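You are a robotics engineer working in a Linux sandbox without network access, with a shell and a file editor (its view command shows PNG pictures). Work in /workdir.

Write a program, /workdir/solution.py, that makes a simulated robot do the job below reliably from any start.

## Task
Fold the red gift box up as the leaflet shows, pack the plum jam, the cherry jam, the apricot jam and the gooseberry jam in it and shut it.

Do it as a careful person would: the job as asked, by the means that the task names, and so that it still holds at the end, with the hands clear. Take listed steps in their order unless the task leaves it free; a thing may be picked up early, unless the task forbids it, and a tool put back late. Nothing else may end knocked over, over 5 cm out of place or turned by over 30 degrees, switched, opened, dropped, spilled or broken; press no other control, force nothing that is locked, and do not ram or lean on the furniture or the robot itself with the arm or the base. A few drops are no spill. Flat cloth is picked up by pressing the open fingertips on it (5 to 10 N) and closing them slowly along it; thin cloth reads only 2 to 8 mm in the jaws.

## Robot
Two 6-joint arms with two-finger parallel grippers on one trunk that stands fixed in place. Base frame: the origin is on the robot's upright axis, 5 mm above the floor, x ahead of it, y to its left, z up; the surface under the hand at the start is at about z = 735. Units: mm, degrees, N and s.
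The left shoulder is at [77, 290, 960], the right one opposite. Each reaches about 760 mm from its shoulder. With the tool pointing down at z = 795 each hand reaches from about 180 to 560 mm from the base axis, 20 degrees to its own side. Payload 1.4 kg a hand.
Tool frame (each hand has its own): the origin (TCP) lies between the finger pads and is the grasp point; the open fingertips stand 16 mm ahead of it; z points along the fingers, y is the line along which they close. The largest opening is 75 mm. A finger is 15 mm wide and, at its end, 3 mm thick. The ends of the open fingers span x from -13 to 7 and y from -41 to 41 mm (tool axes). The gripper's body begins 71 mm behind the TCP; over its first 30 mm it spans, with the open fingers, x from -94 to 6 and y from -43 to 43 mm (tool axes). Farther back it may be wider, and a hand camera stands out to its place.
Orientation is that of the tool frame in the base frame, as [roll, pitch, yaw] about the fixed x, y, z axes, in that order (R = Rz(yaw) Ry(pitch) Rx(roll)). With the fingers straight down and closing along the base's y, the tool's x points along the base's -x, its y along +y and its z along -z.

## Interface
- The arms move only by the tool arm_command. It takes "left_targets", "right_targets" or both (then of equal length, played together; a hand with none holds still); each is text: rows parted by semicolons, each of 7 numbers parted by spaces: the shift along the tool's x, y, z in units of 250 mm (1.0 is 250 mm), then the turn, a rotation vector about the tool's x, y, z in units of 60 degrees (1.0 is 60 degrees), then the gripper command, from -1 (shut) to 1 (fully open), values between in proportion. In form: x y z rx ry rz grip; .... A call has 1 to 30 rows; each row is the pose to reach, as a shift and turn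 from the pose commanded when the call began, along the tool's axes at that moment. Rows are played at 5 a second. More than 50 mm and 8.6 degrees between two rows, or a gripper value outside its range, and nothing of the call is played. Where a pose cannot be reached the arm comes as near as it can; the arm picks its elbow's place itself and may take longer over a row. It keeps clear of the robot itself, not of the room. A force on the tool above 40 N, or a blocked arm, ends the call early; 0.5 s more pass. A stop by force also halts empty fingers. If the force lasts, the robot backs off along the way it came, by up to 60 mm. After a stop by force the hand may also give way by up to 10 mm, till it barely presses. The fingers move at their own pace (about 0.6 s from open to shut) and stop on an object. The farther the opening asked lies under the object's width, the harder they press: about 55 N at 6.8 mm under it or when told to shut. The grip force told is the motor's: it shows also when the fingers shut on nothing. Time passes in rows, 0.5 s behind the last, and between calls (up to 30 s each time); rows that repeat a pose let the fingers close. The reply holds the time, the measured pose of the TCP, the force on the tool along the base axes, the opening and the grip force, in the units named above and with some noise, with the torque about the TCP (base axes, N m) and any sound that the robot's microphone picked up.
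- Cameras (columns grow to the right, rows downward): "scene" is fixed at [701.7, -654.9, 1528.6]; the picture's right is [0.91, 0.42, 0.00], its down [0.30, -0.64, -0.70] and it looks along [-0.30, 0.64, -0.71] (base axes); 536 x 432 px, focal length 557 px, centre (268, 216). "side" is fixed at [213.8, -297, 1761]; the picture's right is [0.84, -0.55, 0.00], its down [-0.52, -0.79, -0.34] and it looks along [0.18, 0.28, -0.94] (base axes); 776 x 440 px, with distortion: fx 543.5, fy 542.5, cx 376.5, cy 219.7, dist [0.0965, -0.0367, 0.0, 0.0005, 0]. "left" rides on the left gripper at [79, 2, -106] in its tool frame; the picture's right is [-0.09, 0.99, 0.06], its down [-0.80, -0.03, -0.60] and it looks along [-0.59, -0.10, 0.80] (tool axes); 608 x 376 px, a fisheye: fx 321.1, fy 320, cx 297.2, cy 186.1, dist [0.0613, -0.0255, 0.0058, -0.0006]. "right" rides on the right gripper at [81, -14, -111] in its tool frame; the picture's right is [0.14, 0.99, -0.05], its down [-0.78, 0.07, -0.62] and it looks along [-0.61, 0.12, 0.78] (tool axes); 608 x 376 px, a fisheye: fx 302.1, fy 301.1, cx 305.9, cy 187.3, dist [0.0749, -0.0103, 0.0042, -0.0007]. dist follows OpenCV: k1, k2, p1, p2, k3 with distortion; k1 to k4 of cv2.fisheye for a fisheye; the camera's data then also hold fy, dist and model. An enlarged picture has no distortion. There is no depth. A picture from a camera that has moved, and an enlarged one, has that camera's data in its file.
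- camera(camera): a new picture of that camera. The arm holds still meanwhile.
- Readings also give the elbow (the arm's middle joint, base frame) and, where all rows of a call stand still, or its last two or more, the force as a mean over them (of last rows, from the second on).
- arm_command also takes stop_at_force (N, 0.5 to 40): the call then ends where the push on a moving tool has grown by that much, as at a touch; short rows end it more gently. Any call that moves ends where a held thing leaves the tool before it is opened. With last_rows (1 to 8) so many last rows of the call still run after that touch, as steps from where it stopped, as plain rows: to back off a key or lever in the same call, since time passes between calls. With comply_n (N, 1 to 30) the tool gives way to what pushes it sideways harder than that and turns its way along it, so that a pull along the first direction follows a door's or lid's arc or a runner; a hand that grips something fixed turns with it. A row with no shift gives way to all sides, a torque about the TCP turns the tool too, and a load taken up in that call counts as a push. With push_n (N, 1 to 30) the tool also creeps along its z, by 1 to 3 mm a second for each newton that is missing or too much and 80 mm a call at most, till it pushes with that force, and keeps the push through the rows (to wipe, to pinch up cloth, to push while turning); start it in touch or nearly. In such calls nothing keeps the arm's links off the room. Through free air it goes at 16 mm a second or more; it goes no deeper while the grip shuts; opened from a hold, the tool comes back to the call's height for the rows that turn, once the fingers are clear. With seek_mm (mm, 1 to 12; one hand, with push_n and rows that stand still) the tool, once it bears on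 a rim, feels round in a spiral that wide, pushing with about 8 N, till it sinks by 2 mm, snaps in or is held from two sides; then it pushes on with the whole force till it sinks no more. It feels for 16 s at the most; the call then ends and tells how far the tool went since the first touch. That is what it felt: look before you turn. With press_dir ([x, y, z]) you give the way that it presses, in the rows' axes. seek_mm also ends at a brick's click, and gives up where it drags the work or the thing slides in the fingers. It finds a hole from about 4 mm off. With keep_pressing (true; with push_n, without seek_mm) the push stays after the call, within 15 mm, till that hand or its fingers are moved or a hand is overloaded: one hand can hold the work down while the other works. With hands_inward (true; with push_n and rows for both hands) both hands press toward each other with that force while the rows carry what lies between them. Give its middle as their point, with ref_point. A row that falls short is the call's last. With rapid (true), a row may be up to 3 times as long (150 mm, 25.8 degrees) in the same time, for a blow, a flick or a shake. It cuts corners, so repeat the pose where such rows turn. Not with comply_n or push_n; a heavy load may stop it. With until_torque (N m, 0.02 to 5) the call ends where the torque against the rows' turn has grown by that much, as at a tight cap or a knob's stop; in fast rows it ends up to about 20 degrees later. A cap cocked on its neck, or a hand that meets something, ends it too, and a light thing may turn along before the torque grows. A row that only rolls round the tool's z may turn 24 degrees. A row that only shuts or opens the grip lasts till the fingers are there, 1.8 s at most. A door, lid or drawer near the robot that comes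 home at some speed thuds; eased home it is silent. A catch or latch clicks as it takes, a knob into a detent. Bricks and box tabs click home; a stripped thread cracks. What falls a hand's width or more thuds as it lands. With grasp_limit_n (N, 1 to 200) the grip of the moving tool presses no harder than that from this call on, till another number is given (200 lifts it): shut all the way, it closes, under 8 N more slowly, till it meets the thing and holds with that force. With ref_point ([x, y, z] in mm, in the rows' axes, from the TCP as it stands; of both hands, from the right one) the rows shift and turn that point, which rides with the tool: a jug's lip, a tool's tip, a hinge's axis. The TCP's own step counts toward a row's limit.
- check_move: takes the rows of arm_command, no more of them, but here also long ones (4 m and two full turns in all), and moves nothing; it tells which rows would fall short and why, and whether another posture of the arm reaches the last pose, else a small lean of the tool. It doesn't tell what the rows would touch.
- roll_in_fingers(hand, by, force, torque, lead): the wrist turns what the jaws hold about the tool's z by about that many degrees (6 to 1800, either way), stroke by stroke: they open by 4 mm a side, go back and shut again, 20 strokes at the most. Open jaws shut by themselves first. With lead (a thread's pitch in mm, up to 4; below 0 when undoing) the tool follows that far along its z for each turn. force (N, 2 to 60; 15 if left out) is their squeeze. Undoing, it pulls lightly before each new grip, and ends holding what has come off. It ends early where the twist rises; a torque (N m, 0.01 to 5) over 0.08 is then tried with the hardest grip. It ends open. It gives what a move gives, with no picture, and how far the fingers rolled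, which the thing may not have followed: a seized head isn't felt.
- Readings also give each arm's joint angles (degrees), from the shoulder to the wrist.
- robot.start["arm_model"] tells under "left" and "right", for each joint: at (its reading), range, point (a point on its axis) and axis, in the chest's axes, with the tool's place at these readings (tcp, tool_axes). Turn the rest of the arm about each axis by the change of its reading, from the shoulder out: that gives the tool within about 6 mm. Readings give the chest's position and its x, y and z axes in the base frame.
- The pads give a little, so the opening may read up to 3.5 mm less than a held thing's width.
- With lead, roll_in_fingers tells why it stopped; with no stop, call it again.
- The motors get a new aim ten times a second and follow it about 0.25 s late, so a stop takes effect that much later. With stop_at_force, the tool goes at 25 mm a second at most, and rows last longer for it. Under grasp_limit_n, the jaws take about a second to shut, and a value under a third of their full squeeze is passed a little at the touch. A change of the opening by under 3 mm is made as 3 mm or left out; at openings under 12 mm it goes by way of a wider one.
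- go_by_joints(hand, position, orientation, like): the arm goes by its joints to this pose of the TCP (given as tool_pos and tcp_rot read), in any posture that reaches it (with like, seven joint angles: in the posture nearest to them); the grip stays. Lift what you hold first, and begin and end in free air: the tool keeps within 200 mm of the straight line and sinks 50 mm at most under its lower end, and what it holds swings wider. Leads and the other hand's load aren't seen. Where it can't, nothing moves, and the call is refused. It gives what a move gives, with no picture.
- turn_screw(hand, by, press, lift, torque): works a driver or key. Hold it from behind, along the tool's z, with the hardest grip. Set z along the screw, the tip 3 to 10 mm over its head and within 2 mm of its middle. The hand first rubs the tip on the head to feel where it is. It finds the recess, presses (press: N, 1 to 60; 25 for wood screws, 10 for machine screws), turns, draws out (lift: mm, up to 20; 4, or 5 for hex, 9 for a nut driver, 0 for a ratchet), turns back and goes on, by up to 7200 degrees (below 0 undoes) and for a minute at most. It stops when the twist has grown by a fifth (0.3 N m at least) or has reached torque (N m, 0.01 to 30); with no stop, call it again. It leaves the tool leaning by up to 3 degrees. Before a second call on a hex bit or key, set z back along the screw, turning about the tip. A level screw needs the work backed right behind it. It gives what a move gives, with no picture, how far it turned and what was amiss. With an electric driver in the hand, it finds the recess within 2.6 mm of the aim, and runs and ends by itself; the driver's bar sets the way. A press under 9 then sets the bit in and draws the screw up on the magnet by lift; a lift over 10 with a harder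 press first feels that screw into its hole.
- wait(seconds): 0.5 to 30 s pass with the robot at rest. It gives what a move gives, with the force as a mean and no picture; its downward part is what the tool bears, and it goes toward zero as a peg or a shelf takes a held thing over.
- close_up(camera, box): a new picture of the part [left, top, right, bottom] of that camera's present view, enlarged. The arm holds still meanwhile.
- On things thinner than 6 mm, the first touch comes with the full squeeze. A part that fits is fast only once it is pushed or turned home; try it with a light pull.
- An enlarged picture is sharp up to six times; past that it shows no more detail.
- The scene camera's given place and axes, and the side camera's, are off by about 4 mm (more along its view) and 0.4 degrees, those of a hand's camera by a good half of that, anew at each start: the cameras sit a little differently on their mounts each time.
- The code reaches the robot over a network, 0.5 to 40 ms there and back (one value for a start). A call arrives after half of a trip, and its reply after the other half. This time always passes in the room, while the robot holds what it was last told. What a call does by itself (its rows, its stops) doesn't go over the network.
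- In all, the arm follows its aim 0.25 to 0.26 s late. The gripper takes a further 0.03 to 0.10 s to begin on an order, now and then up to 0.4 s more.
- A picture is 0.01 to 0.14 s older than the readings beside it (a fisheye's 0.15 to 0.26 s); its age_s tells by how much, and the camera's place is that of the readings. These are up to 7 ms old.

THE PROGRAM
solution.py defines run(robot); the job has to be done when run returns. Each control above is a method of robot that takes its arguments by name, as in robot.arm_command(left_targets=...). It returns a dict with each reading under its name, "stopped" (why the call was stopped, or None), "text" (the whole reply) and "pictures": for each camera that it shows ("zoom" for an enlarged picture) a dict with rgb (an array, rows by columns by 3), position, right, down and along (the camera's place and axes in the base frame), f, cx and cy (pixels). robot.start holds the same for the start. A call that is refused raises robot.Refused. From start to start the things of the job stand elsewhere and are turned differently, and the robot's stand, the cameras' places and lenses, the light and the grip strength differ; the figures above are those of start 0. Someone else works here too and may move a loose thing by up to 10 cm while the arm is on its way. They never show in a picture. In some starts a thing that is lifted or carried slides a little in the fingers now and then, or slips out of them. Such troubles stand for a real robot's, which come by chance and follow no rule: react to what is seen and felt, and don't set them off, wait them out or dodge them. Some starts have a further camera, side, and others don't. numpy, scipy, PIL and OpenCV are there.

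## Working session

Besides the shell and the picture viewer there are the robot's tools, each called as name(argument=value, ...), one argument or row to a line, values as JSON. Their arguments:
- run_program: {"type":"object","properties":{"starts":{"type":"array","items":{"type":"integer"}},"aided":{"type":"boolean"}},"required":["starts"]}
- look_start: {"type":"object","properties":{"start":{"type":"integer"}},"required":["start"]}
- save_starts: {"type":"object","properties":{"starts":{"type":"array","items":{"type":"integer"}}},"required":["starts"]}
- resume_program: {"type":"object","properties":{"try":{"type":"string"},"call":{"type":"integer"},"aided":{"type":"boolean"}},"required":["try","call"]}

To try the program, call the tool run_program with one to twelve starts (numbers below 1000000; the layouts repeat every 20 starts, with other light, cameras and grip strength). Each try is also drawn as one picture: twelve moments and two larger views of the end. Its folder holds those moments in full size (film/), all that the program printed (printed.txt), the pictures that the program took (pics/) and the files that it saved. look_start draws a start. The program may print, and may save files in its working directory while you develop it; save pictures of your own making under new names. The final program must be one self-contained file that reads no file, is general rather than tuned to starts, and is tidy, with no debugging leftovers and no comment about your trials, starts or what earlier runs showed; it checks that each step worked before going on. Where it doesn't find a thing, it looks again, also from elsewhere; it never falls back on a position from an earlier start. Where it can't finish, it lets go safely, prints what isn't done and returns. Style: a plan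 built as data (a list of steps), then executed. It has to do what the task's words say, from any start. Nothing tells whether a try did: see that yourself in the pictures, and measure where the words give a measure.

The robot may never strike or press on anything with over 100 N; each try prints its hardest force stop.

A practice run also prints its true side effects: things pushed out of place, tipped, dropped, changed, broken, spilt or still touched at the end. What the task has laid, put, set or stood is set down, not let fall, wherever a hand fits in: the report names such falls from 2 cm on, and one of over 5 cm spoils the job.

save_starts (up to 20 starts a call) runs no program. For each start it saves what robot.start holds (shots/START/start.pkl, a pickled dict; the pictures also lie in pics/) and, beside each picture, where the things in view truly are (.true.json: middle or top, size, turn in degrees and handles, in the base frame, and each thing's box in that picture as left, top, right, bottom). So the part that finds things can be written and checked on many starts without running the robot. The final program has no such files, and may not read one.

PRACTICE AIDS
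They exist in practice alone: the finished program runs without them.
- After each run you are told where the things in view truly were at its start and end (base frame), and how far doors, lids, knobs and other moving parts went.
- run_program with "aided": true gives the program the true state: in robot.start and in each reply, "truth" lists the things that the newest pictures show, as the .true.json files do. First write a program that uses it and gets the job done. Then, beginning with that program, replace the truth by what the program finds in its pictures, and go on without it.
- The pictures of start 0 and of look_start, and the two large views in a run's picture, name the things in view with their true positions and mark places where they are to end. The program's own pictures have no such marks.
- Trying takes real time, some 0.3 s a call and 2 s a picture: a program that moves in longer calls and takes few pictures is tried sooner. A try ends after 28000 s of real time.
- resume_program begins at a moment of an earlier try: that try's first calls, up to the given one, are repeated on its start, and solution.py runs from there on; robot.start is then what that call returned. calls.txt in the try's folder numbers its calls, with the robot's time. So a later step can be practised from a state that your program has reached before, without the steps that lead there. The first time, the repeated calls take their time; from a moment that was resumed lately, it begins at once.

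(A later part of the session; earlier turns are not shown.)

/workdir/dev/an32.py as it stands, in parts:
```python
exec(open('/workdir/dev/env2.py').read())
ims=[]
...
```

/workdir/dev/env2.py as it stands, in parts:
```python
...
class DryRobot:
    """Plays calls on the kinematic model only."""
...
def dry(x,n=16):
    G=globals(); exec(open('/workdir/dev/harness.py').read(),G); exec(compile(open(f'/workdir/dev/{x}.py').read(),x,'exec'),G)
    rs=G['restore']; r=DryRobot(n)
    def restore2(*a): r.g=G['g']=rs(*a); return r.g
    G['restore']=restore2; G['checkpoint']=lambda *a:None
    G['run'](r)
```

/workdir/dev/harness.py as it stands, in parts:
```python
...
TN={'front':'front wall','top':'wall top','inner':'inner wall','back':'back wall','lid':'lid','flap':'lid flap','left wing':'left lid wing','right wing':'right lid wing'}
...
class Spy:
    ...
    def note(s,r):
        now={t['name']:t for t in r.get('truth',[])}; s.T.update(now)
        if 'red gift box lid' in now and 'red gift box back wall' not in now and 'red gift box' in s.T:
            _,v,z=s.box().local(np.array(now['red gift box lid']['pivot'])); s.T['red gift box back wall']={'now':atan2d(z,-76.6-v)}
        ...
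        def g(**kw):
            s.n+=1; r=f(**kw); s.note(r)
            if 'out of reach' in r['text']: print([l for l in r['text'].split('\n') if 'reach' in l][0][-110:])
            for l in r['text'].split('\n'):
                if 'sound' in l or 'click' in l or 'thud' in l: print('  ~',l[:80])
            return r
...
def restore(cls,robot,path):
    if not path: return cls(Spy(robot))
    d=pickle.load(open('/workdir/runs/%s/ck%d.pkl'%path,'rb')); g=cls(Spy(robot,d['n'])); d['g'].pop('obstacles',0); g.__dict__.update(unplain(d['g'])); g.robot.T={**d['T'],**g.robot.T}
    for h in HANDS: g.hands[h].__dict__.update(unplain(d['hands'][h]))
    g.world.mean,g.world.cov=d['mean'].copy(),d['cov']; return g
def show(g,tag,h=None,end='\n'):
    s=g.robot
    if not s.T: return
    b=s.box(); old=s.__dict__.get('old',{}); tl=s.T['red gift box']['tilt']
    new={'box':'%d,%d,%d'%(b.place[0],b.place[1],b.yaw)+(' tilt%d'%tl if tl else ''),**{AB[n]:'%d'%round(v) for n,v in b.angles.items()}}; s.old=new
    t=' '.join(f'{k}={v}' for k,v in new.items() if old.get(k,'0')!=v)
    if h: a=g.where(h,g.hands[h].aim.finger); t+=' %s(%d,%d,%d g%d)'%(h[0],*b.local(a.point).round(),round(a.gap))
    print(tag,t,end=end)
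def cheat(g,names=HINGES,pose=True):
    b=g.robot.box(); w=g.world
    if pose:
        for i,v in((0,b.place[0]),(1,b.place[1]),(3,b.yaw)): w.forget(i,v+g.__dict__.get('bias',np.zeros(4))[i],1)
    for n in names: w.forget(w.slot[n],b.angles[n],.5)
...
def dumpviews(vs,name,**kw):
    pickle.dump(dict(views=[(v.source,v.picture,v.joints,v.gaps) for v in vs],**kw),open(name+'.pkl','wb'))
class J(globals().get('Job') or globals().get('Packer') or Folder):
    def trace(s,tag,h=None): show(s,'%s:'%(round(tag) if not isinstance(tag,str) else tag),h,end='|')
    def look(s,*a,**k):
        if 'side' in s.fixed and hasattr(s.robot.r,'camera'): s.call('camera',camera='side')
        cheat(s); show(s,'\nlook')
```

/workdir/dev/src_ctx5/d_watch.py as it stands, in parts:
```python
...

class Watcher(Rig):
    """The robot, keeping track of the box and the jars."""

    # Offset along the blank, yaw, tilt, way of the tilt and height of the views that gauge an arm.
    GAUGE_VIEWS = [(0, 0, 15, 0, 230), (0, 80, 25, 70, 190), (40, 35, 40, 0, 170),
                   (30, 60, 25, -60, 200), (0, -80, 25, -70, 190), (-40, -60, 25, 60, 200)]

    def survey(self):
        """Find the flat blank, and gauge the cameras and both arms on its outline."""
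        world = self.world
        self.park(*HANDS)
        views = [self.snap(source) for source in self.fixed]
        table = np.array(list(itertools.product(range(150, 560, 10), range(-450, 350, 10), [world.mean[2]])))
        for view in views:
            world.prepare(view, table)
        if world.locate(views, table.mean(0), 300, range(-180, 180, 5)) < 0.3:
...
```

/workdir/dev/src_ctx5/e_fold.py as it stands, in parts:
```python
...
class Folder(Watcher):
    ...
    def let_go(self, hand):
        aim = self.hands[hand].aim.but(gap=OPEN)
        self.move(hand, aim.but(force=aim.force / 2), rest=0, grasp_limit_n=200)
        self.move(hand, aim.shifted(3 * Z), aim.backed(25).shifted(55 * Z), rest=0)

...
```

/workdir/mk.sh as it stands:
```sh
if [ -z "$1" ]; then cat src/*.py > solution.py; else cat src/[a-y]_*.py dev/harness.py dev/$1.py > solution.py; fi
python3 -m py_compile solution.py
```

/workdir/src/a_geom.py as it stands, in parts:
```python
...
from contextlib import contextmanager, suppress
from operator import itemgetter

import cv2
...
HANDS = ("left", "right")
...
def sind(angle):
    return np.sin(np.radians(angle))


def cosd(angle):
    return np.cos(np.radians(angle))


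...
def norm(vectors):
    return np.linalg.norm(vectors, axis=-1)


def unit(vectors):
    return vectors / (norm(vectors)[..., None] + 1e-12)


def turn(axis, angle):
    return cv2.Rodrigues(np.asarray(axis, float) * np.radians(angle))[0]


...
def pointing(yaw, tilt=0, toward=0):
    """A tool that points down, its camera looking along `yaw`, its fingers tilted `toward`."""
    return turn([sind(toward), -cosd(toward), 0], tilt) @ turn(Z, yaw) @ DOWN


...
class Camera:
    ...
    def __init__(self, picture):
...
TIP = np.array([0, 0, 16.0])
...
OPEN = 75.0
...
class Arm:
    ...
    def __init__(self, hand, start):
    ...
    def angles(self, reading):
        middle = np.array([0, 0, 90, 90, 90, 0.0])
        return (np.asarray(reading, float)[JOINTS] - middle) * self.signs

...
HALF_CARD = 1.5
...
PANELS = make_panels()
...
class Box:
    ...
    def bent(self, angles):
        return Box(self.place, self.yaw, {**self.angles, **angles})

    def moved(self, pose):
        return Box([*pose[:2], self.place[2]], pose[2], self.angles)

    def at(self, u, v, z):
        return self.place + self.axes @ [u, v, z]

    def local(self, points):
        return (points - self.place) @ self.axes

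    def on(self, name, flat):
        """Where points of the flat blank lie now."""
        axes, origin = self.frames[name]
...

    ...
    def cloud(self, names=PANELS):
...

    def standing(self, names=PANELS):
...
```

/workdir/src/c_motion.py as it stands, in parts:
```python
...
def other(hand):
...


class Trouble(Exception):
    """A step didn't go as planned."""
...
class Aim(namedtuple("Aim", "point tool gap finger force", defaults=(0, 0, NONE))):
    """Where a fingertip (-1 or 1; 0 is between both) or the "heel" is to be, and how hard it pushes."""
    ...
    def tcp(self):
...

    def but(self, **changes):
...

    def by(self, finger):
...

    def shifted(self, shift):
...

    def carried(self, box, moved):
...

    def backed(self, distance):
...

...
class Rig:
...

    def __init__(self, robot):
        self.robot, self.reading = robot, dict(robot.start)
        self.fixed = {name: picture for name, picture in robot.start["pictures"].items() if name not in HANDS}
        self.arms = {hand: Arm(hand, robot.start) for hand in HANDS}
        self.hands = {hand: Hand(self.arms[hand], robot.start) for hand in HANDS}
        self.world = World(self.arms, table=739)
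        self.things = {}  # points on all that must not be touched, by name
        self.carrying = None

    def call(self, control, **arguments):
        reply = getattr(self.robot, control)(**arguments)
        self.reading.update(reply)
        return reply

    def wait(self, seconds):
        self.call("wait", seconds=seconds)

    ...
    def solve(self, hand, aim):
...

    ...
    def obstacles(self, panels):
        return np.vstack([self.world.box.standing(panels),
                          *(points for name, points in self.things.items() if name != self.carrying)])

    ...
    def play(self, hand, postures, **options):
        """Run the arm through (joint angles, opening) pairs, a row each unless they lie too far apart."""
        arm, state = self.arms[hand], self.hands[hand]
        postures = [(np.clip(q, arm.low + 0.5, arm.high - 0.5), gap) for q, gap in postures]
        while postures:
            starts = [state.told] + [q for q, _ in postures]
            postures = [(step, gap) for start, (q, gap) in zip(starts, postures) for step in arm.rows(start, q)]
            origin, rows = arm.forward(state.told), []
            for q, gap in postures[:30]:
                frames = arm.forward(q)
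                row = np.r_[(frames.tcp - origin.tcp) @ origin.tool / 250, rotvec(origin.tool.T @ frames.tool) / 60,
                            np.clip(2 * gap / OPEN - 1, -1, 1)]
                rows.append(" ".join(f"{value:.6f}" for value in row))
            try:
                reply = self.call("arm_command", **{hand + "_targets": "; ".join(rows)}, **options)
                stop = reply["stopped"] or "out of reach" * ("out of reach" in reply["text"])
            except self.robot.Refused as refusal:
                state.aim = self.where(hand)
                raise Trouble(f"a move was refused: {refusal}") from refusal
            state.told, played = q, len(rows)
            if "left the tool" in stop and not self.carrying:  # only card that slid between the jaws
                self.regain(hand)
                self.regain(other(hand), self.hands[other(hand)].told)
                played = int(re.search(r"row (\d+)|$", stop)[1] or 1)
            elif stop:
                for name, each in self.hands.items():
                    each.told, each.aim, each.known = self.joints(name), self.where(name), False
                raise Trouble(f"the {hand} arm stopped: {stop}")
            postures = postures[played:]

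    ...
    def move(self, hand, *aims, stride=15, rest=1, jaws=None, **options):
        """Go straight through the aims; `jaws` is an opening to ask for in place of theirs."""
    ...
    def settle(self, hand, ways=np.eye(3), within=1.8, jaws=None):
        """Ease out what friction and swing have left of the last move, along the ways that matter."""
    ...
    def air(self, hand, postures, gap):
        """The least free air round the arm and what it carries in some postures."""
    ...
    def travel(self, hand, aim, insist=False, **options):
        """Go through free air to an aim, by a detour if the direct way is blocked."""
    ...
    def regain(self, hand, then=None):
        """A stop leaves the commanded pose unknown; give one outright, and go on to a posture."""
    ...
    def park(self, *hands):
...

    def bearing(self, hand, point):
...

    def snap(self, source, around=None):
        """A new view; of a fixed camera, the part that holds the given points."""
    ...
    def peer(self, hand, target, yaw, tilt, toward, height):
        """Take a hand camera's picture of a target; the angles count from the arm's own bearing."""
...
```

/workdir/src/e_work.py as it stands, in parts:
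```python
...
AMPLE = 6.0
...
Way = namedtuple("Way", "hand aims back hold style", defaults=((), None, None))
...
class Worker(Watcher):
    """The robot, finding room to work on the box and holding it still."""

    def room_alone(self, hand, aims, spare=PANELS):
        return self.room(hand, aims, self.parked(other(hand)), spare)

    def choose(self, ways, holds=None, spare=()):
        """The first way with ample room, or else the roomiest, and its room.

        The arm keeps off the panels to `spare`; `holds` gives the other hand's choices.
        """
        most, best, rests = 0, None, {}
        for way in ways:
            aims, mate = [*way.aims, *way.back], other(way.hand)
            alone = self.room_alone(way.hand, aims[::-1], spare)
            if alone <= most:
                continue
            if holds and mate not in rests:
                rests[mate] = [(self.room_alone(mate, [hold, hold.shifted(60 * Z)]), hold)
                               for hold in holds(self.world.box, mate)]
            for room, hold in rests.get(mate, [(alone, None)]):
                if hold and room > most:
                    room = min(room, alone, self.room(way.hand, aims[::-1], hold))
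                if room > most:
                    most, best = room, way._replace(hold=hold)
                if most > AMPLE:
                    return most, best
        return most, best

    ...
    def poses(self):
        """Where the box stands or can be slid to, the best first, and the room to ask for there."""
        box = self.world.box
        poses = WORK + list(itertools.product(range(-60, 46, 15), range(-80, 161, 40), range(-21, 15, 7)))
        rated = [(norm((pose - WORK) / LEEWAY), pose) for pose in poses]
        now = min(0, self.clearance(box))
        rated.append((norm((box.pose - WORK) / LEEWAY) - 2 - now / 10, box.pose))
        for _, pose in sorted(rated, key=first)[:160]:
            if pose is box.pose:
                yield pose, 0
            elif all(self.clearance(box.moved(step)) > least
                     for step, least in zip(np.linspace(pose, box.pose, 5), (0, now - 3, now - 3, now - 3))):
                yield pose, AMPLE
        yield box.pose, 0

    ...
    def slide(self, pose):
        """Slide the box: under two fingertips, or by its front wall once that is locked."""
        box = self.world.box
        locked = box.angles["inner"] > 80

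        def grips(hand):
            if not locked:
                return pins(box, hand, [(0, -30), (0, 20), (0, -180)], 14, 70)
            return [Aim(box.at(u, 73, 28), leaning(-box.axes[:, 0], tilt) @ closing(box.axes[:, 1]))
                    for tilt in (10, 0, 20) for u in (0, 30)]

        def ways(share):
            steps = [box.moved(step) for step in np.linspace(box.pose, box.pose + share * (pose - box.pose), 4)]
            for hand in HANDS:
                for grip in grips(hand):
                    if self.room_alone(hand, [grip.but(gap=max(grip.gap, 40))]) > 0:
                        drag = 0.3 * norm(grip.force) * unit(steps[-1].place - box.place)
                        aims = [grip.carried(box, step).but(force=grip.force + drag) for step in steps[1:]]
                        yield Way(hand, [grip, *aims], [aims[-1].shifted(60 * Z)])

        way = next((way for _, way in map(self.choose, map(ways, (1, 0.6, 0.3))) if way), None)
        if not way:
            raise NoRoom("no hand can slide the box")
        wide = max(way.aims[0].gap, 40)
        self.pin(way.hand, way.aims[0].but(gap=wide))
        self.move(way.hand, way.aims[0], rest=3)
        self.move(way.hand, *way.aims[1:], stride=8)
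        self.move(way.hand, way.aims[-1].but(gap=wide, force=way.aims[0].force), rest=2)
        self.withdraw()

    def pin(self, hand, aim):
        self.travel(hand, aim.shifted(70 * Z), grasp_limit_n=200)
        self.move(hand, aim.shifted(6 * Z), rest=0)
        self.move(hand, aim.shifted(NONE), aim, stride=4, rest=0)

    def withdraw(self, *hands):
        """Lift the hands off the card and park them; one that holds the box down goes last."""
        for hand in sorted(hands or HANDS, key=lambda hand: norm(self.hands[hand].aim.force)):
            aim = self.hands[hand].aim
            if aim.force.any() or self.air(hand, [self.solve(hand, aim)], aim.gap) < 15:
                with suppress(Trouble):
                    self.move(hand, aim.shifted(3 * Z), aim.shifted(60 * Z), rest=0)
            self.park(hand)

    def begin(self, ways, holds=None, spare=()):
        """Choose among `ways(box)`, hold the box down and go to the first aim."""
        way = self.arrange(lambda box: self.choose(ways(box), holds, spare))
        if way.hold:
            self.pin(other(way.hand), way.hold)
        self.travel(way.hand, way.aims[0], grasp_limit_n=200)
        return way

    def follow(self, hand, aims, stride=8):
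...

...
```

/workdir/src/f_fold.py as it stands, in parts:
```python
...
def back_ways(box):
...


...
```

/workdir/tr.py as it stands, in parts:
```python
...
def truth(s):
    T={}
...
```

```bash
cd /workdir && df -h . | tail -1; du -sh runs; cat > src/g_pack.py <<'E'
# ---------------------------------------------------------------- packing

SLOTS = [(-40, -32), (40, -32), (-40, 20), (40, 20)]
LIFT = 75.0


def straddle(box, outer, inner, finger, push=0, press=0):
    """One fingertip at each point; the outer (1) or the inner one (-1) pushes to the front and presses down."""
    front, x = box.axes[:, 1], -box.axes[:, 0]
    sign = np.sign((outer - inner) @ front)
    y = sign * unit(outer - inner)
    aim = Aim((outer + inner) / 2, np.column_stack([x, y, np.cross(x, y)]), norm(outer - inner))
    return aim.by(finger * sign).but(force=push * front - press * Z)


def shutting_aims(box):
    """The right hand rears the back wall and bows the lid; the left one tucks the flap in and lowers the lid."""
    def lid(angle, reach, off=2):
        return box.bent({"back": 90, "lid": angle}).on("lid", [0, -127.8 - reach, -off])

    def flap(angle, bend):
        return box.bent({"back": 90, "lid": angle, "flap": bend}).on("flap", [0, -300, -2])

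    rear = [straddle(box, box.at(0, -79, z), lid(angle, reach), 1, push)
            for z, angle, reach, push in ((28, 30, 54, 4), (36, 45, 60, 5), (40, 58, 64, 4))]
    rear = [rear[0].shifted(box.axes @ shift) for shift in ([0, -135, 40], [0, -115, 0], [0, -50, 0])] + rear
    bow = [straddle(box, box.at(0, v, 40), lid(angle, 66), -1, 1, 2.5) for v, angle in ((-81, 60), (-79, 66))]
    tuck = [straddle(box, flap(66, bend), lid(66, 118, off), 1, -push)
            for bend, off, push in ((box.angles["flap"] - 20, 14, 0), (70, 8, 1), (95, 5, 3), (122, 2, 5))]
    tuck = [tuck[0].shifted(box.axes @ shift) for shift in ([0, 40, 25], [0, 0, 15])] + tuck
    free = straddle(box, box.at(0, 88, 72), lid(78, 118), -1, 0, 2)
    lower = [straddle(box, flap(78, 118), lid(78, 118), 1, -5, 2), free, free.but(point=lid(90, 118), force=-Z)]
    return rear, bow, tuck, lower


class Packer(Folder):
    """The robot, filling the box and shutting it."""

    def grip(self, hand, tilt, centre, gap, yaws):
        """The way to hold a jar at `centre` with the fingers at a tilt, and its room."""
        tools = (pointing(yaw, tilt, yaw) for yaw in self.bearing(hand, centre) + np.array(sorted(yaws, key=abs)))
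        aims = (Aim(centre + tool @ TIP, tool, gap) for tool in tools)
        return self.choose((Way(hand, [aim.shifted(share * LIFT * Z) for share in (1, 0.5, 0)]) for aim in aims),
                           spare=PANELS, ample=2 * AMPLE)

    def goals(self, box, name, hand, tilt):
        """Where to put a jar: in the box, or nearer on the table if it can only be taken at a flat tilt."""
        width, height = self.jar_size
        if tilt < 30:
            return [box.at(*slot, HALF_CARD + height / 2) for slot in SLOTS
                    if cdist([slot], self.cargo[:, :2]).min(initial=99) > width / 2]
        back, taken = unit((self.arms[hand].foot - self.jars[name]) * [1, 1, 0]), self.obstacles(PANELS)
        spots = [np.r_[(self.jars[name] + reach * turn(Z, swing) @ back)[:2], box.place[2] - HALF_CARD + height / 2]
                 for swing in (0, 20, -20) for reach in (130, 160, 100)]
        return [spot for spot in spots if cdist([spot[:2]], taken[:, :2]).min() > width / 2 + 18][:3]

    def carrying_way(self, box, name):
        most, best = 0, None
        for tilt, hand in itertools.product((15, 25, 33, 40, 47), HANDS):
            room, pick = self.grip(hand, tilt, self.jars[name], OPEN, range(-30, 31, 15))
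            for goal in self.goals(box, name, hand, tilt):
                if room > most and most <= AMPLE + 2:
                    there, place = self.grip(hand, tilt, goal, self.jar_size[0] + 12, range(-120, 121, 20))
                    if there > most:
                        most, best = min(room, there), pick._replace(back=place.aims)
        return most - 2, best

    def pack(self, name):
        """Carry a jar into the box, or nearer to it."""
        self.things.pop(name, None)
        hand, (above, _, pick), (over, _, place), *_ = self.arrange(lambda box: self.carrying_way(box, name))
        self.travel(hand, above, grasp_limit_n=200)
        pick = pick.shifted(self.spot_jar(hand, name) - pick.tcp)
        self.move(hand, pick.shifted(35 * Z), pick, stride=10)
        self.settle(hand)
        self.move(hand, pick, jaws=0, rest=4)
        if abs(self.gap(hand) - self.jar_size[0]) > 7:
            raise Trouble(f"the {name} jam isn't between the fingers")
        self.carrying = hand
        self.move(hand, pick.shifted(LIFT * Z).but(gap=place.gap), jaws=0)
        self.travel(hand, over, jaws=0)
        self.move(hand, place.shifted(10 * Z), jaws=0)
        self.settle(hand, jaws=0)
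        self.set_down(hand, place)

    def set_down(self, hand, place):
        self.move(hand, place.but(force=-2 * Z), jaws=0, stride=4, rest=2)
        self.trace("down", hand)
        if self.where(hand).tcp[2] > place.tcp[2] + 8:
            raise Trouble("something is in the jar's way")
        self.carrying = None
        self.move(hand, place, rest=2)
        self.move(hand, place.shifted(LIFT * Z))

    def shutting_way(self, box):
        rear, bow, tuck, lower = shutting_aims(box)
        room, way = self.choose([Way("right", rear + bow)], ridge_pins)
        return min(room, self.room("left", tuck + lower, bow[-1])), way

    def shut(self):
        ridge = self.arrange(self.shutting_way).hold
        rear, bow, tuck, lower = shutting_aims(self.world.box)
        front = self.world.box.axes[:, 1]
        self.pin("left", ridge)
        self.travel("right", rear[0])
        self.follow("right", rear[1:] + bow[:1])
        self.move("left", ridge.shifted(3 * Z), ridge.backed(70))
        self.move("right", bow[1], stride=8)
        self.settle("right")
        self.move("left", *tuck[:2])
        self.follow("left", tuck[2:], stride=6)
        self.move("right", bow[1].by(-bow[1].finger).but(force=5 * front))
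        self.follow("left", lower[:1], stride=6)
        self.move("right", bow[1].shifted(-5 * front))
        self.follow("left", lower[1:], stride=6)
        home = lower[-1]
        for press in (4, 8, 14, 22):
            if self.where("left", home.finger).point[2] > home.point[2]:
                self.move("left", home.but(force=-press * Z))
                self.trace(press, "left")
        self.move("right", bow[1].shifted(70 * Z - 15 * front))


E
cat > src/y_plan.py <<'E'
# ---------------------------------------------------------------- the plan

# `act` is tried until `done` holds for what is seen of the hinges to `watch`, `tries` times at most.
Step = namedtuple("Step", "title act watch done tries")


def fold(title, act, hinge, least, *also, tries=3):
    return Step(title, act, (hinge, *also), lambda job: job.world[hinge] > least, tries)


def pack(name):
    return Step(f"pack the {name} jam", do("pack", name), (), lambda job: job.is_packed(name), 7)


PLAN = [
    Step("find the blank", do("survey"), (), lambda job: job.table_edge is not None, 2),
    Step("find the jams", do("find_jars"), (), lambda job: len(job.jars) == len(JAMS), 3),
    *(fold(f"raise the {side} side", do("raise_side", f"{side} side"), f"{side} side", 81,
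           f"{side} front ear", f"{side} back ear", tries=8) for side in HANDS),
    *(fold(f"fold the {side} {end} ear in", do("fold_ear", f"{side} {end} ear"), f"{side} {end} ear", 68, f"{side} side")
      for end in ("front", "back") for side in HANDS),
    fold("raise the front wall", do("raise_front"), "front", 35, "top", "inner", tries=7),
    fold("roll the front wall over till it locks", do("lock_front"), "inner", 80, "top", "front", tries=4),
    *(fold(f"crease the {side} back ear", do("crease", f"{side} back ear"), f"{side} back ear", 91) for side in HANDS),
    fold("raise the back wall", do("raise_back"), "back", 33, "lid", "flap", tries=6),
    *(fold(f"fold the {side} wing in", do("fold_wing", f"{side} wing"), f"{side} wing", 86, tries=5) for side in HANDS),
    fold("fold the flap in", do("fold_flap"), "flap", 38, "lid", "back"),
    *map(pack, JAMS),
    fold("shut the lid", do("shut"), "lid", 82, "back", "flap", tries=4),
]


def carry_out(job, step):
    """Try a step till it is seen to be done; every try ends with the hands clear."""
    for _ in range(step.tries):
        if step.done(job):
            return True
        for part in (step.act, do("let_go"), do("look", *step.watch)):
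            try:
                part(job)
            except Trouble as trouble:
                print(f"{step.title}: {trouble}")
    return step.done(job)


def run(robot):
    job = Packer(robot)
    for count, step in enumerate(PLAN):
        if not carry_out(job, step):
            print("Not done:", "; ".join(step.title for step in PLAN[count:]))
            return
    print("The box is folded, packed and shut.")
E
python3 - <<'E'
p='src/a_geom.py'; s=open(p).read()
s=s.replace('from operator import itemgetter\n','from operator import itemgetter, methodcaller as do\n'); open(p,'w').write(s)
p='src/c_motion.py'; s=open(p).read()
s=s.replace('''        return np.vstack([self.world.box.standing(panels),
                          *(points for name, points in self.things.items() if name != self.carrying)])''','''        box = self.world.box
        cargo = [box.on("floor", self.cargo)] * ("floor" in panels)
        return np.vstack([box.standing(panels), *self.things.values(), *cargo])''').replace('''        self.carrying = None
''','''        self.cargo = np.zeros((0, 3))  # points on the packed jars, in the box frame
        self.carrying = None  # the hand that holds a jar
''')
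s=s.replace('''            elif stop:
''','''            elif stop:
                self.carrying = None if "left the tool" in stop else self.carrying
''')
open(p,'w').write(s)
p='src/e_work.py'; s=open(p).read()
s=s.replace('holds=None, spare=()):\n        """The first','holds=None, spare=(), ample=AMPLE):\n        """The first').replace('if most > AMPLE:','if most > ample:')
a=s.index('    def withdraw('); b=s.index('    def begin(')
s=s[:a]+'''    def let_go(self):
        """Lift the hands off the card and park them; one that holds the box down goes last."""
        for hand in sorted(HANDS, key=lambda hand: hand == self.holding):
            state = self.hands[hand]
            with suppress(Trouble):
                if not state.known:
                    self.regain(hand)
                    self.move(hand, state.aim.but(gap=min(state.aim.gap + 25, OPEN)), rest=2, grasp_limit_n=200)
                if state.aim.force.any() or self.air(hand, [self.solve(hand, state.aim)], state.aim.gap) < 0:
                    self.move(hand, state.aim.shifted(3 * Z), state.aim.shifted(65 * Z), rest=0)
            self.park(hand)

'''+s[b:]
s=s.replace('self.withdraw()','self.let_go()').replace('''    def pin(self, hand, aim):
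''','''    def pin(self, hand, aim):
        self.holding = hand
''').replace('''holding it still."""
''','''holding it still."""

    holding = None
''')
open(p,'w').write(s)
p='src/d_watch.py'; s=open(p).read()
s=s.replace('''class Watcher(Rig):''','''JAMS = ("plum", "cherry", "apricot", "gooseberry")


class Watcher(Rig):''').replace('''    def survey(self):''','''    def __init__(self, robot):
        super().__init__(robot)
        self.table_edge = None
        self.jars, self.jar_size = {}, np.array([43.0, 41.0])

    def jar_points(self, centre):
        return centre + [[cosd(a), sind(a), z] for a in range(0, 360, 30) for z in (0, 1)] * self.jar_size[[0, 0, 1]] / 2

    def glance(self, hand, names):
        """A hand camera's view along the box at some of its panels."""
        box = self.world.box
        target = box.at(0, *box.local(box.cloud(names).mean(0))[1:])
        along = box.yaw - 90 * self.arms[hand].signs[0] - self.bearing(hand, target)
        return self.peer(hand, target, along, 15, along, 230)

    def survey(self):''')
open(p,'w').write(s)
p='dev/harness.py'; s=open(p).read()
s=s[:s.index('class J(')]+'''class Base(Packer):
    verbose=True
    def trace(s,tag,h=None):
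        if s.verbose: show(s,'%s:'%(round(tag) if not isinstance(tag,str) else tag),h,end='|')
    def dump(s,views,kind,**kw):
        if views: dumpviews(views,'%s%04d'%(kind,s.robot.n),mean=s.world.mean.copy(),cov=s.world.cov.copy(),T=s.robot.T,**kw)
class J(Base):
    """Takes the pictures, but goes by the truth."""
    shots=True
    def real(s): return hasattr(s.robot.r,'camera')
    def look(s,*names):
        if s.table_edge is None: return
        vs=[]
        if s.real():
            around=s.world.box.cloud(); vs=[s.snap(src,np.vstack([around,around+40*Z])) for src in s.fixed]
        before=s.world.mean.copy(),s.world.cov.copy(); cheat(s)
        if s.real() and s.shots and names:
            for h in HANDS:
                with suppress(NoRoom): vs.append(s.glance(h,names))
                s.park(h)
        s.dump(vs,'look',names=names,before=before); cheat(s); show(s,'\\nlook')
    def jar_truth(s):
        for n in JAMS:
            t=s.robot.T[n+' jam']; s.jar_size=np.array(t['size'][1:]); s.jars[n]=np.array(t['centre'])
    def find_jars(s):
        vs=[]
        if s.real():
            for h,y in(('left',100),('left',-50),('right',-50),('right',-200)):
                s.park(other(h))
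                with suppress(NoRoom): t=np.array([570,y,s.world.mean[2]+40]); vs.append(s.peer(h,t,-s.bearing(h,t),15,0,260))
            s.park(*HANDS)
            vs+=[s.snap(src,np.array([[x,y,770] for x in(450,690) for y in(-370,250)])) for src in s.fixed]
        s.dump(vs,'jars'); s.jar_truth(); P=np.array(list(s.jars.values())); c=P.mean(0); d=np.linalg.svd(P-c)[2][0]
        s.things={n:s.jar_points(p) for n,p in s.jars.items()}; print([k for k in s.robot.T if 'red gift' not in k])
        s.things['board']=np.array([[*(c+a*d+b*np.cross(Z,d))[:2],s.world.mean[2]+4] for a in range(-160,161,10) for b in(-35,0,35)])
    def spot_jar(s,h,n):
        old=s.jars[n]
        if s.real(): s.wait(.6); s.dump([s.snap(h)],'spot',jar=n)
        s.jar_truth()
        if norm(old-s.jars[n])>15: raise Trouble('moved')
        return s.jars[n]
    def set_down(s,h,place):
        super().set_down(h,place)
        if not s.real(): s.robot.T[min(s.jars,key=lambda n:n in s.things or s.inside(n))+' jam']['centre']=place.tcp
    def inside(s,n): return all(abs(s.world.box.local(s.jars[n]))<[75,60,35])
    def is_packed(s,n):
        s.jar_truth(); b=s.world.box; s.cargo=np.zeros((0,3))
        for m,c in s.jars.items():
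            s.things.pop(m,None)
            if s.inside(m): s.cargo=np.vstack([s.cargo,b.local(s.jar_points(c))])
            else: s.things[m]=s.jar_points(c)
        print(n,b.local(s.jars[n]),s.robot.T[n+' jam']['tilt']); return s.inside(n)
def steps(g,a=0,b=99):
    for k,step in list(enumerate(PLAN))[a:b]:
        t=time.process_time(); print('\\n==',k,step.title); ok=carry_out(g,step); print('cpu %.0f'%(time.process_time()-t),end=' '); checkpoint(g,k)
        if not ok: print('FAILED',k,step.title); return False
    return True
'''
open(p,'w').write(s)
E
cat > dev/dryall.py <<'E'
# dry run of the whole plan with idealised outcomes
exec(open('/workdir/dev/env2.py').read()); exec(open('/workdir/dev/harness.py').read())
def checkpoint(*a): pass
class D(J):
    verbose=False
    def st(s,**k):
        for n,v in k.items(): n=n.replace('_',' '); s.robot.T['red gift box '+TN.get(n,n)]={'now':v}
    def look(s,*n): cheat(s)
    def gap(s,h): return s.jar_size[0] if s.__dict__.get('pk') else 60.
    def where(s,h,finger=0): return s.hands[h].aim.by(finger)
    def survey(s): s.park(*HANDS); cheat(s); s.world.mean[2]=s.robot.box().place[2]; s.table_edge=s.world.box.cloud()[:,0].min()-8
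    def slide(s,pose):
        b=s.world.box; mv=s.move; L=[]
        s.move=lambda h,*a,**k:(L.extend(a) if len(a)==3 else 0,mv(h,*a,**k)); super().slide(pose); del s.move
        sh=norm(L[2].point-L[0].point)*1.5/max(1e-6,norm(L[0].carried(b,b.moved(pose)).point-L[0].point)); sh=min((1,.6,.3),key=lambda v:abs(v-sh))
        pose=b.pose+sh*(pose-b.pose); t=s.robot.T['red gift box']; t['centre'][:2]=pose[:2]; t['yaw']=pose[2]+180; s.log.append('slide(%d,%d,%d)'%tuple(pose))
    def arrange(s,plan):
        w=super().arrange(plan); s.log.append('%s%d'%(w.hand[0],plan(s.world.box)[0])); return w
    def raise_side(s,n): a=s.world[n]; super().raise_side(n); s.st(**{n:28 if a<10 else 65 if a<40 else 87})
    def fold_ear(s,n): super().fold_ear(n); s.st(**{n:80})
    def raise_front(s): a=s.world['inner']; super().raise_front(); s.st(inner=11) if a<5 else s.st(front=52,top=30,inner=21)
    def lock_front(s): super().lock_front(); s.st(front=90,top=90,inner=90,left_side=90,right_side=90,left_front_ear=90,right_front_ear=90)
    def crease(s,n): super().crease(n); s.st(**{n:98})
    def raise_back(s): a=s.world['flap']; super().raise_back(); s.st(flap=18) if a<5 else s.st(back=45,lid=24)
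    def fold_wing(s,n): a=s.world[n]; super().fold_wing(n); a<45 and s.st(**{n:60})
    def fold_flap(s): super().fold_flap(); s.st(flap=49)
    def pack(s,n): s.pk=1; super().pack(n)
    def shut(s): super().shut(); s.st(back=90,lid=90,flap=90)
import io,contextlib
for n in map(int,sys.argv[1:]):
    r=DryRobot(n); g=r.g=D(Spy(r)); g.robot.T=truth(n); g.log=[]; t0=time.time()
    for k,step in enumerate(PLAN):
        g.log.append('|%d'%k); o=io.StringIO()
        with contextlib.redirect_stdout(o): ok=carry_out(g,step._replace(tries=3))
        g.log+=list({l.split(': ',1)[1] for l in o.getvalue().split('\n') if l.startswith(step.title)})
        if not ok: g.log.append('FAIL'); break
    print(n,'%.0fs'%(time.time()-t0),' '.join(x for x in g.log if not re.fullmatch(r'[lr]([6-9]|\d\d)',x)),flush=True)
E
python3 dev/dryall.py 16
```

```text
/dev/vda        252G  2.4G   79G   3% /
766M	runs
16 20s |0 |1 |2 |3 |4 |5 |6 |7 |8 |9 slide(358,-25,0) |10 r4 |11 r4 |12 r4 |13 r4 the arms have no room for it FAIL
```

```bash
cd /workdir && cat >> dev/dryall.py <<'E'
def per(ways,holds=None,spare=(),n=6):
    for w in itertools.islice(ways,n):
        A=[*w.aims,*w.back]; print(w.hand[0],[int(g.room_alone(w.hand,[a],spare)) for a in A])
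        if holds:
            H=sorted([(int(min(g.room_alone(other(w.hand),[h,h.shifted(60*Z)]),g.room(w.hand,A,h))),k,h) for k,h in enumerate(holds(g.world.box,other(w.hand)))])[-1]; print('   hold',H[:2],int(g.room_alone(other(w.hand),[H[2],H[2].shifted(60*Z)])),[int(g.room(w.hand,[a],H[2])) for a in A])
E
cat > dev/an33.py <<'E'
import sys; sys.argv=['',16]; exec(open('/workdir/dev/dryall.py').read()); per(back_ways(g.world.box),ridge_pins,n=3)
E
python3 dev/an33.py
```

```text
16 20s |0 |1 |2 |3 |4 |5 |6 |7 |8 |9 slide(358,-25,0) |10 r4 |11 r4 |12 r4 |13 r4 the arms have no room for it FAIL
r [22, 24, 20, 20, 29, 29, 29, 29, 29, 29, 29, 29, 29, 29, 29, 29, 29, 29, 29]
   hold (4, 14) 4 [22, 24, 20, 20, 29, 29, 29, 29, 29, 29, 29, 29, 29, 29, 29, 29, 29, 29, 29]
r [-23, -23, -25, -36, -40, -50, -68, -94, -127, -94, -66, -52, -39, -31, -39, -51, -65, -94, -115]
   hold (-23, 17) -18 [-23, -23, -25, -36, -40, -50, -68, -94, -127, -94, -66, -52, -39, -31, -39, -51, -65, -94, -115]
r [16, 24, 20, 20, 29, 29, 29, 29, 29, 29, 29, 29, 29, 29, 29, 29, 29, 29, 26]
   hold (4, 14) 4 [16, 24, 20, 20, 29, 29, 29, 29, 29, 29, 29, 29, 29, 29, 29, 29, 29, 29, 26]
```

```bash
cd /workdir && sed -i 's/\[hold, hold.shifted(60 \* Z)\]), hold)/[hold.but(point=hold.point + 5 * Z), hold.shifted(60 * Z)]), hold)/' src/e_work.py && sed -i 's/per(back_ways(g.world.box),ridge_pins,n=3)/per(creasing_ways(g.world.box,"left wing"),ridge_pins,n=4)/' dev/an33.py && python3 dev/an33.py; grep -v '^$' runs/063_start16/printed.txt | cut -c1-300; grep -A9 "def squeeze" runs/063_start16/solution.py | cut -c1-250
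```

```text
16 13s |0 |1 |2 |3 |4 |5 |6 |7 |8 |9 slide(358,-25,0) |10 |11 |12 |13 r4 slide(358,-25,-7) |14 |15 r0 |16 |17 |18 r4 |19 r0 no free way for the right arm FAIL
r [19, 29, 29, 29, 29, 29, 27]
   hold (4, 16) 4 [19, 29, 29, 29, 29, 29, 27]
r [16, 29, 29, 29, 29, 29, 27]
   hold (4, 16) 4 [16, 29, 29, 29, 29, 29, 27]
r [-102, -92, -91, -84, -87, -78, -90]
   hold (-102, 17) -43 [-102, -92, -91, -84, -87, -78, -90]
r [-110, -120, -122, -84, -87, -78, -90]
   hold (-110, 17) -43 [-110, -120, -122, -84, -87, -78, -90]
look box=351,-24,-1 front=89 top=89 inner=90 back=45 lid=24 flap=19 LS=89 LFE=90 LBE=99 RS=90 RFE=90 RBE=99
35
: |: back=44|: back=45 flap=9 LW=12|: back=42 lid=25 flap=12 LW=50|: lid=26 flap=14 LW=96|: back=43 lid=25 flap=10 LW=106|: back=44 lid=24 flap=2 LW=117|: back=47 lid=22 flap=11 LW=96|: lid=24 LW=69|[ck 401 tw]
look LW=60
(-1, 0)
sq: box=351,-25,-1|sq: lid=23 LW=79|sq: back=46 LW=109|sq: lid=24 flap=12 LW=159|open: LW=91|
look 
[ck 414 sq]
look 
45
: |: back=45|: flap=7 RW=13|: back=41 lid=28 flap=10 RW=50|: box=354,-27,-4 back=46 lid=22 flap=11 LBE=98 RW=95|: RW=104|: lid=23 flap=4 RW=114|: flap=11 RW=94|: RW=67|[ck 432 tw]
look RW=59
(1, 0)
sq: |sq: RW=69|sq: box=355,-27,-4 back=43 lid=26 RW=94|sq: back=40 lid=32 flap=9 RW=136|open: back=43 lid=24 flap=11 RW=82|
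look back=45
[ck 442 sq]
    def squeeze(self, name, holds):
        self.look(); box = self.world.box; flat, up, back = self.station(name)
        start = (43 if "wing" in name else 60) * cosd(box.angles[name]) + 10
        def ways():
            for sign, h in itertools.product((-1, 1), (0, 20)):
                k = (sign + 1) / 2
                yield Way("right", along_hinge(box, name, flat, up, [(h, 45, start + 5 * k, 33), (h, 42, 0, 33), (0, 38, -30 - 8 * k, 30), (0, 7, -32 - 8 * k, 5), (0, 70, -32 - 8 * k, 63)], sign), style=(sign, h))
        way = self.choose(ways(), self.keep(holds)); print(way.style)
        self.begin(way, back); self.run_way(way._replace(aims=way.aims[:-1]), 'sq')
        self.wait(3); a = way.aims[-1]
```

```bash
cd /workdir && cat > dev/da.sh <<'E'
export OMP_NUM_THREADS=1 OPENBLAS_NUM_THREADS=1
(python3 dev/dryall.py 0 1 2 3 4 5 6 7 8 9 > /tmp/a.txt 2>&1 & python3 dev/dryall.py 10 11 12 13 14 15 16 17 18 19 > /tmp/b.txt 2>&1; wait); cat /tmp/a.txt /tmp/b.txt | sed -E 's/(\|[0-9]+ )+(\|[0-9]+)/\2/g; s/slide//g' | cut -c1-420
E
time sh dev/da.sh
```

```text
0 12s |2 (343,-25,-7) |3 (358,-25,-7) |9 l5 |15 r0 |17 r5 |20
1 12s |2 (328,-25,-7) |3 (358,-65,-7) |9 (343,-25,-7) |14 r4 |15 (358,-25,0) |18 r2 |20
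2 14s |2 (358,-25,0) |3 (358,-25,-7) |9 l2 |13 r4 |15 r3 |19 (358,15,0) FAIL
3 15s |3 (358,55,-7) |14 (358,-25,0) |16 r4 |18 r5 |20
4 13s |2 (343,-25,0) |3 (358,-25,-7) |15 (358,-25,0) |20
5 14s |2 (358,-25,0) |3 (358,-25,-7) |9 l4 |15 r3 |16 r3 r3 |20
6 14s |2 (358,-25,0) |3 (358,-25,-7) |9 l5 |15 r0 |17 r4 r5 |20
7 13s |2 (358,-25,0) |3 (358,-25,-7) |9 l0 |13 r2 |15 r2 |18 l3 |20
8 14s |2 (358,-25,0) |3 (358,-25,-7) |9 l3 |15 r5 |16 r4 |20
9 10s |2 (358,15,-7) |3 r5 |15 (358,-25,0) |16 no free way for the right arm FAIL
10 14s |2 (358,-25,0) |3 (358,-25,-7) |9 l1 |13 r4 |15 r3 |16 l5 |19 r2 FAIL
11 16s |2 (313,-65,0) |3 (358,-105,7) |5 (358,-25,0) |6 r5 |13 r5 (343,-25,-7) |14 r2 |15 (358,-25,0) |16 r3 |20
12 18s |2 (313,-25,0) |3 (358,-105,7) (358,-25,0) |13 r0 (358,15,-7) |15 (358,-25,0) |20
13 14s |2 (358,-25,0) |3 (358,-25,-7) |9 l1 |13 r3 |15 r2 |20
14 13s |2 (328,-65,0) (358,-25,0) |3 l0 l5 |4 l3 |13 r5 (358,-25,-7) |15 (358,-25,0) |18 l4 |20
15 14s |2 (358,-25,0) |3 l0 l5 |13 (358,-25,-7) |15 (358,-25,0) |17 r5 |20
16 13s |9 (358,-25,0) |13 r4 (358,-25,-7) |15 r0 |18 r4 |19 r0 no free way for the right arm FAIL
17 21s |2 (328,15,-7) |3 (343,55,-14) |7 r5 |12 r1 |14 r2 |15 (358,55,7) |16 (328,15,-7) |17 r4 |19 the arms have no room for it FAIL
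18 12s |2 (358,-25,0) |3 l0 l5 |13 r5 (358,-25,-7) |15 (358,-25,0) |20
19 11s |2 (343,15,-7) |3 (358,-25,-7) |9 l2 |13 r4 |15 r3 |16 r5 |20
real	2m27.343s
user	4m37.144s
sys	0m0.302s
```

```bash
cd /workdir && cat >> dev/harness.py <<'E'
import sys,traceback,contextlib
def logged(f):
    with open('log.txt','w') as o, contextlib.redirect_stdout(o):
        try: r=f()
        except Exception: r=traceback.format_exc()[-500:]; print(traceback.format_exc())
    print(r, [l for l in open('log.txt') if 'FAILED' in l])
E
cat > dev/x7.py <<'E'
def run(robot):
    g=restore(J,robot,None); logged(lambda: steps(g))
E
sh mk.sh x7
```

```text
(no output)
```

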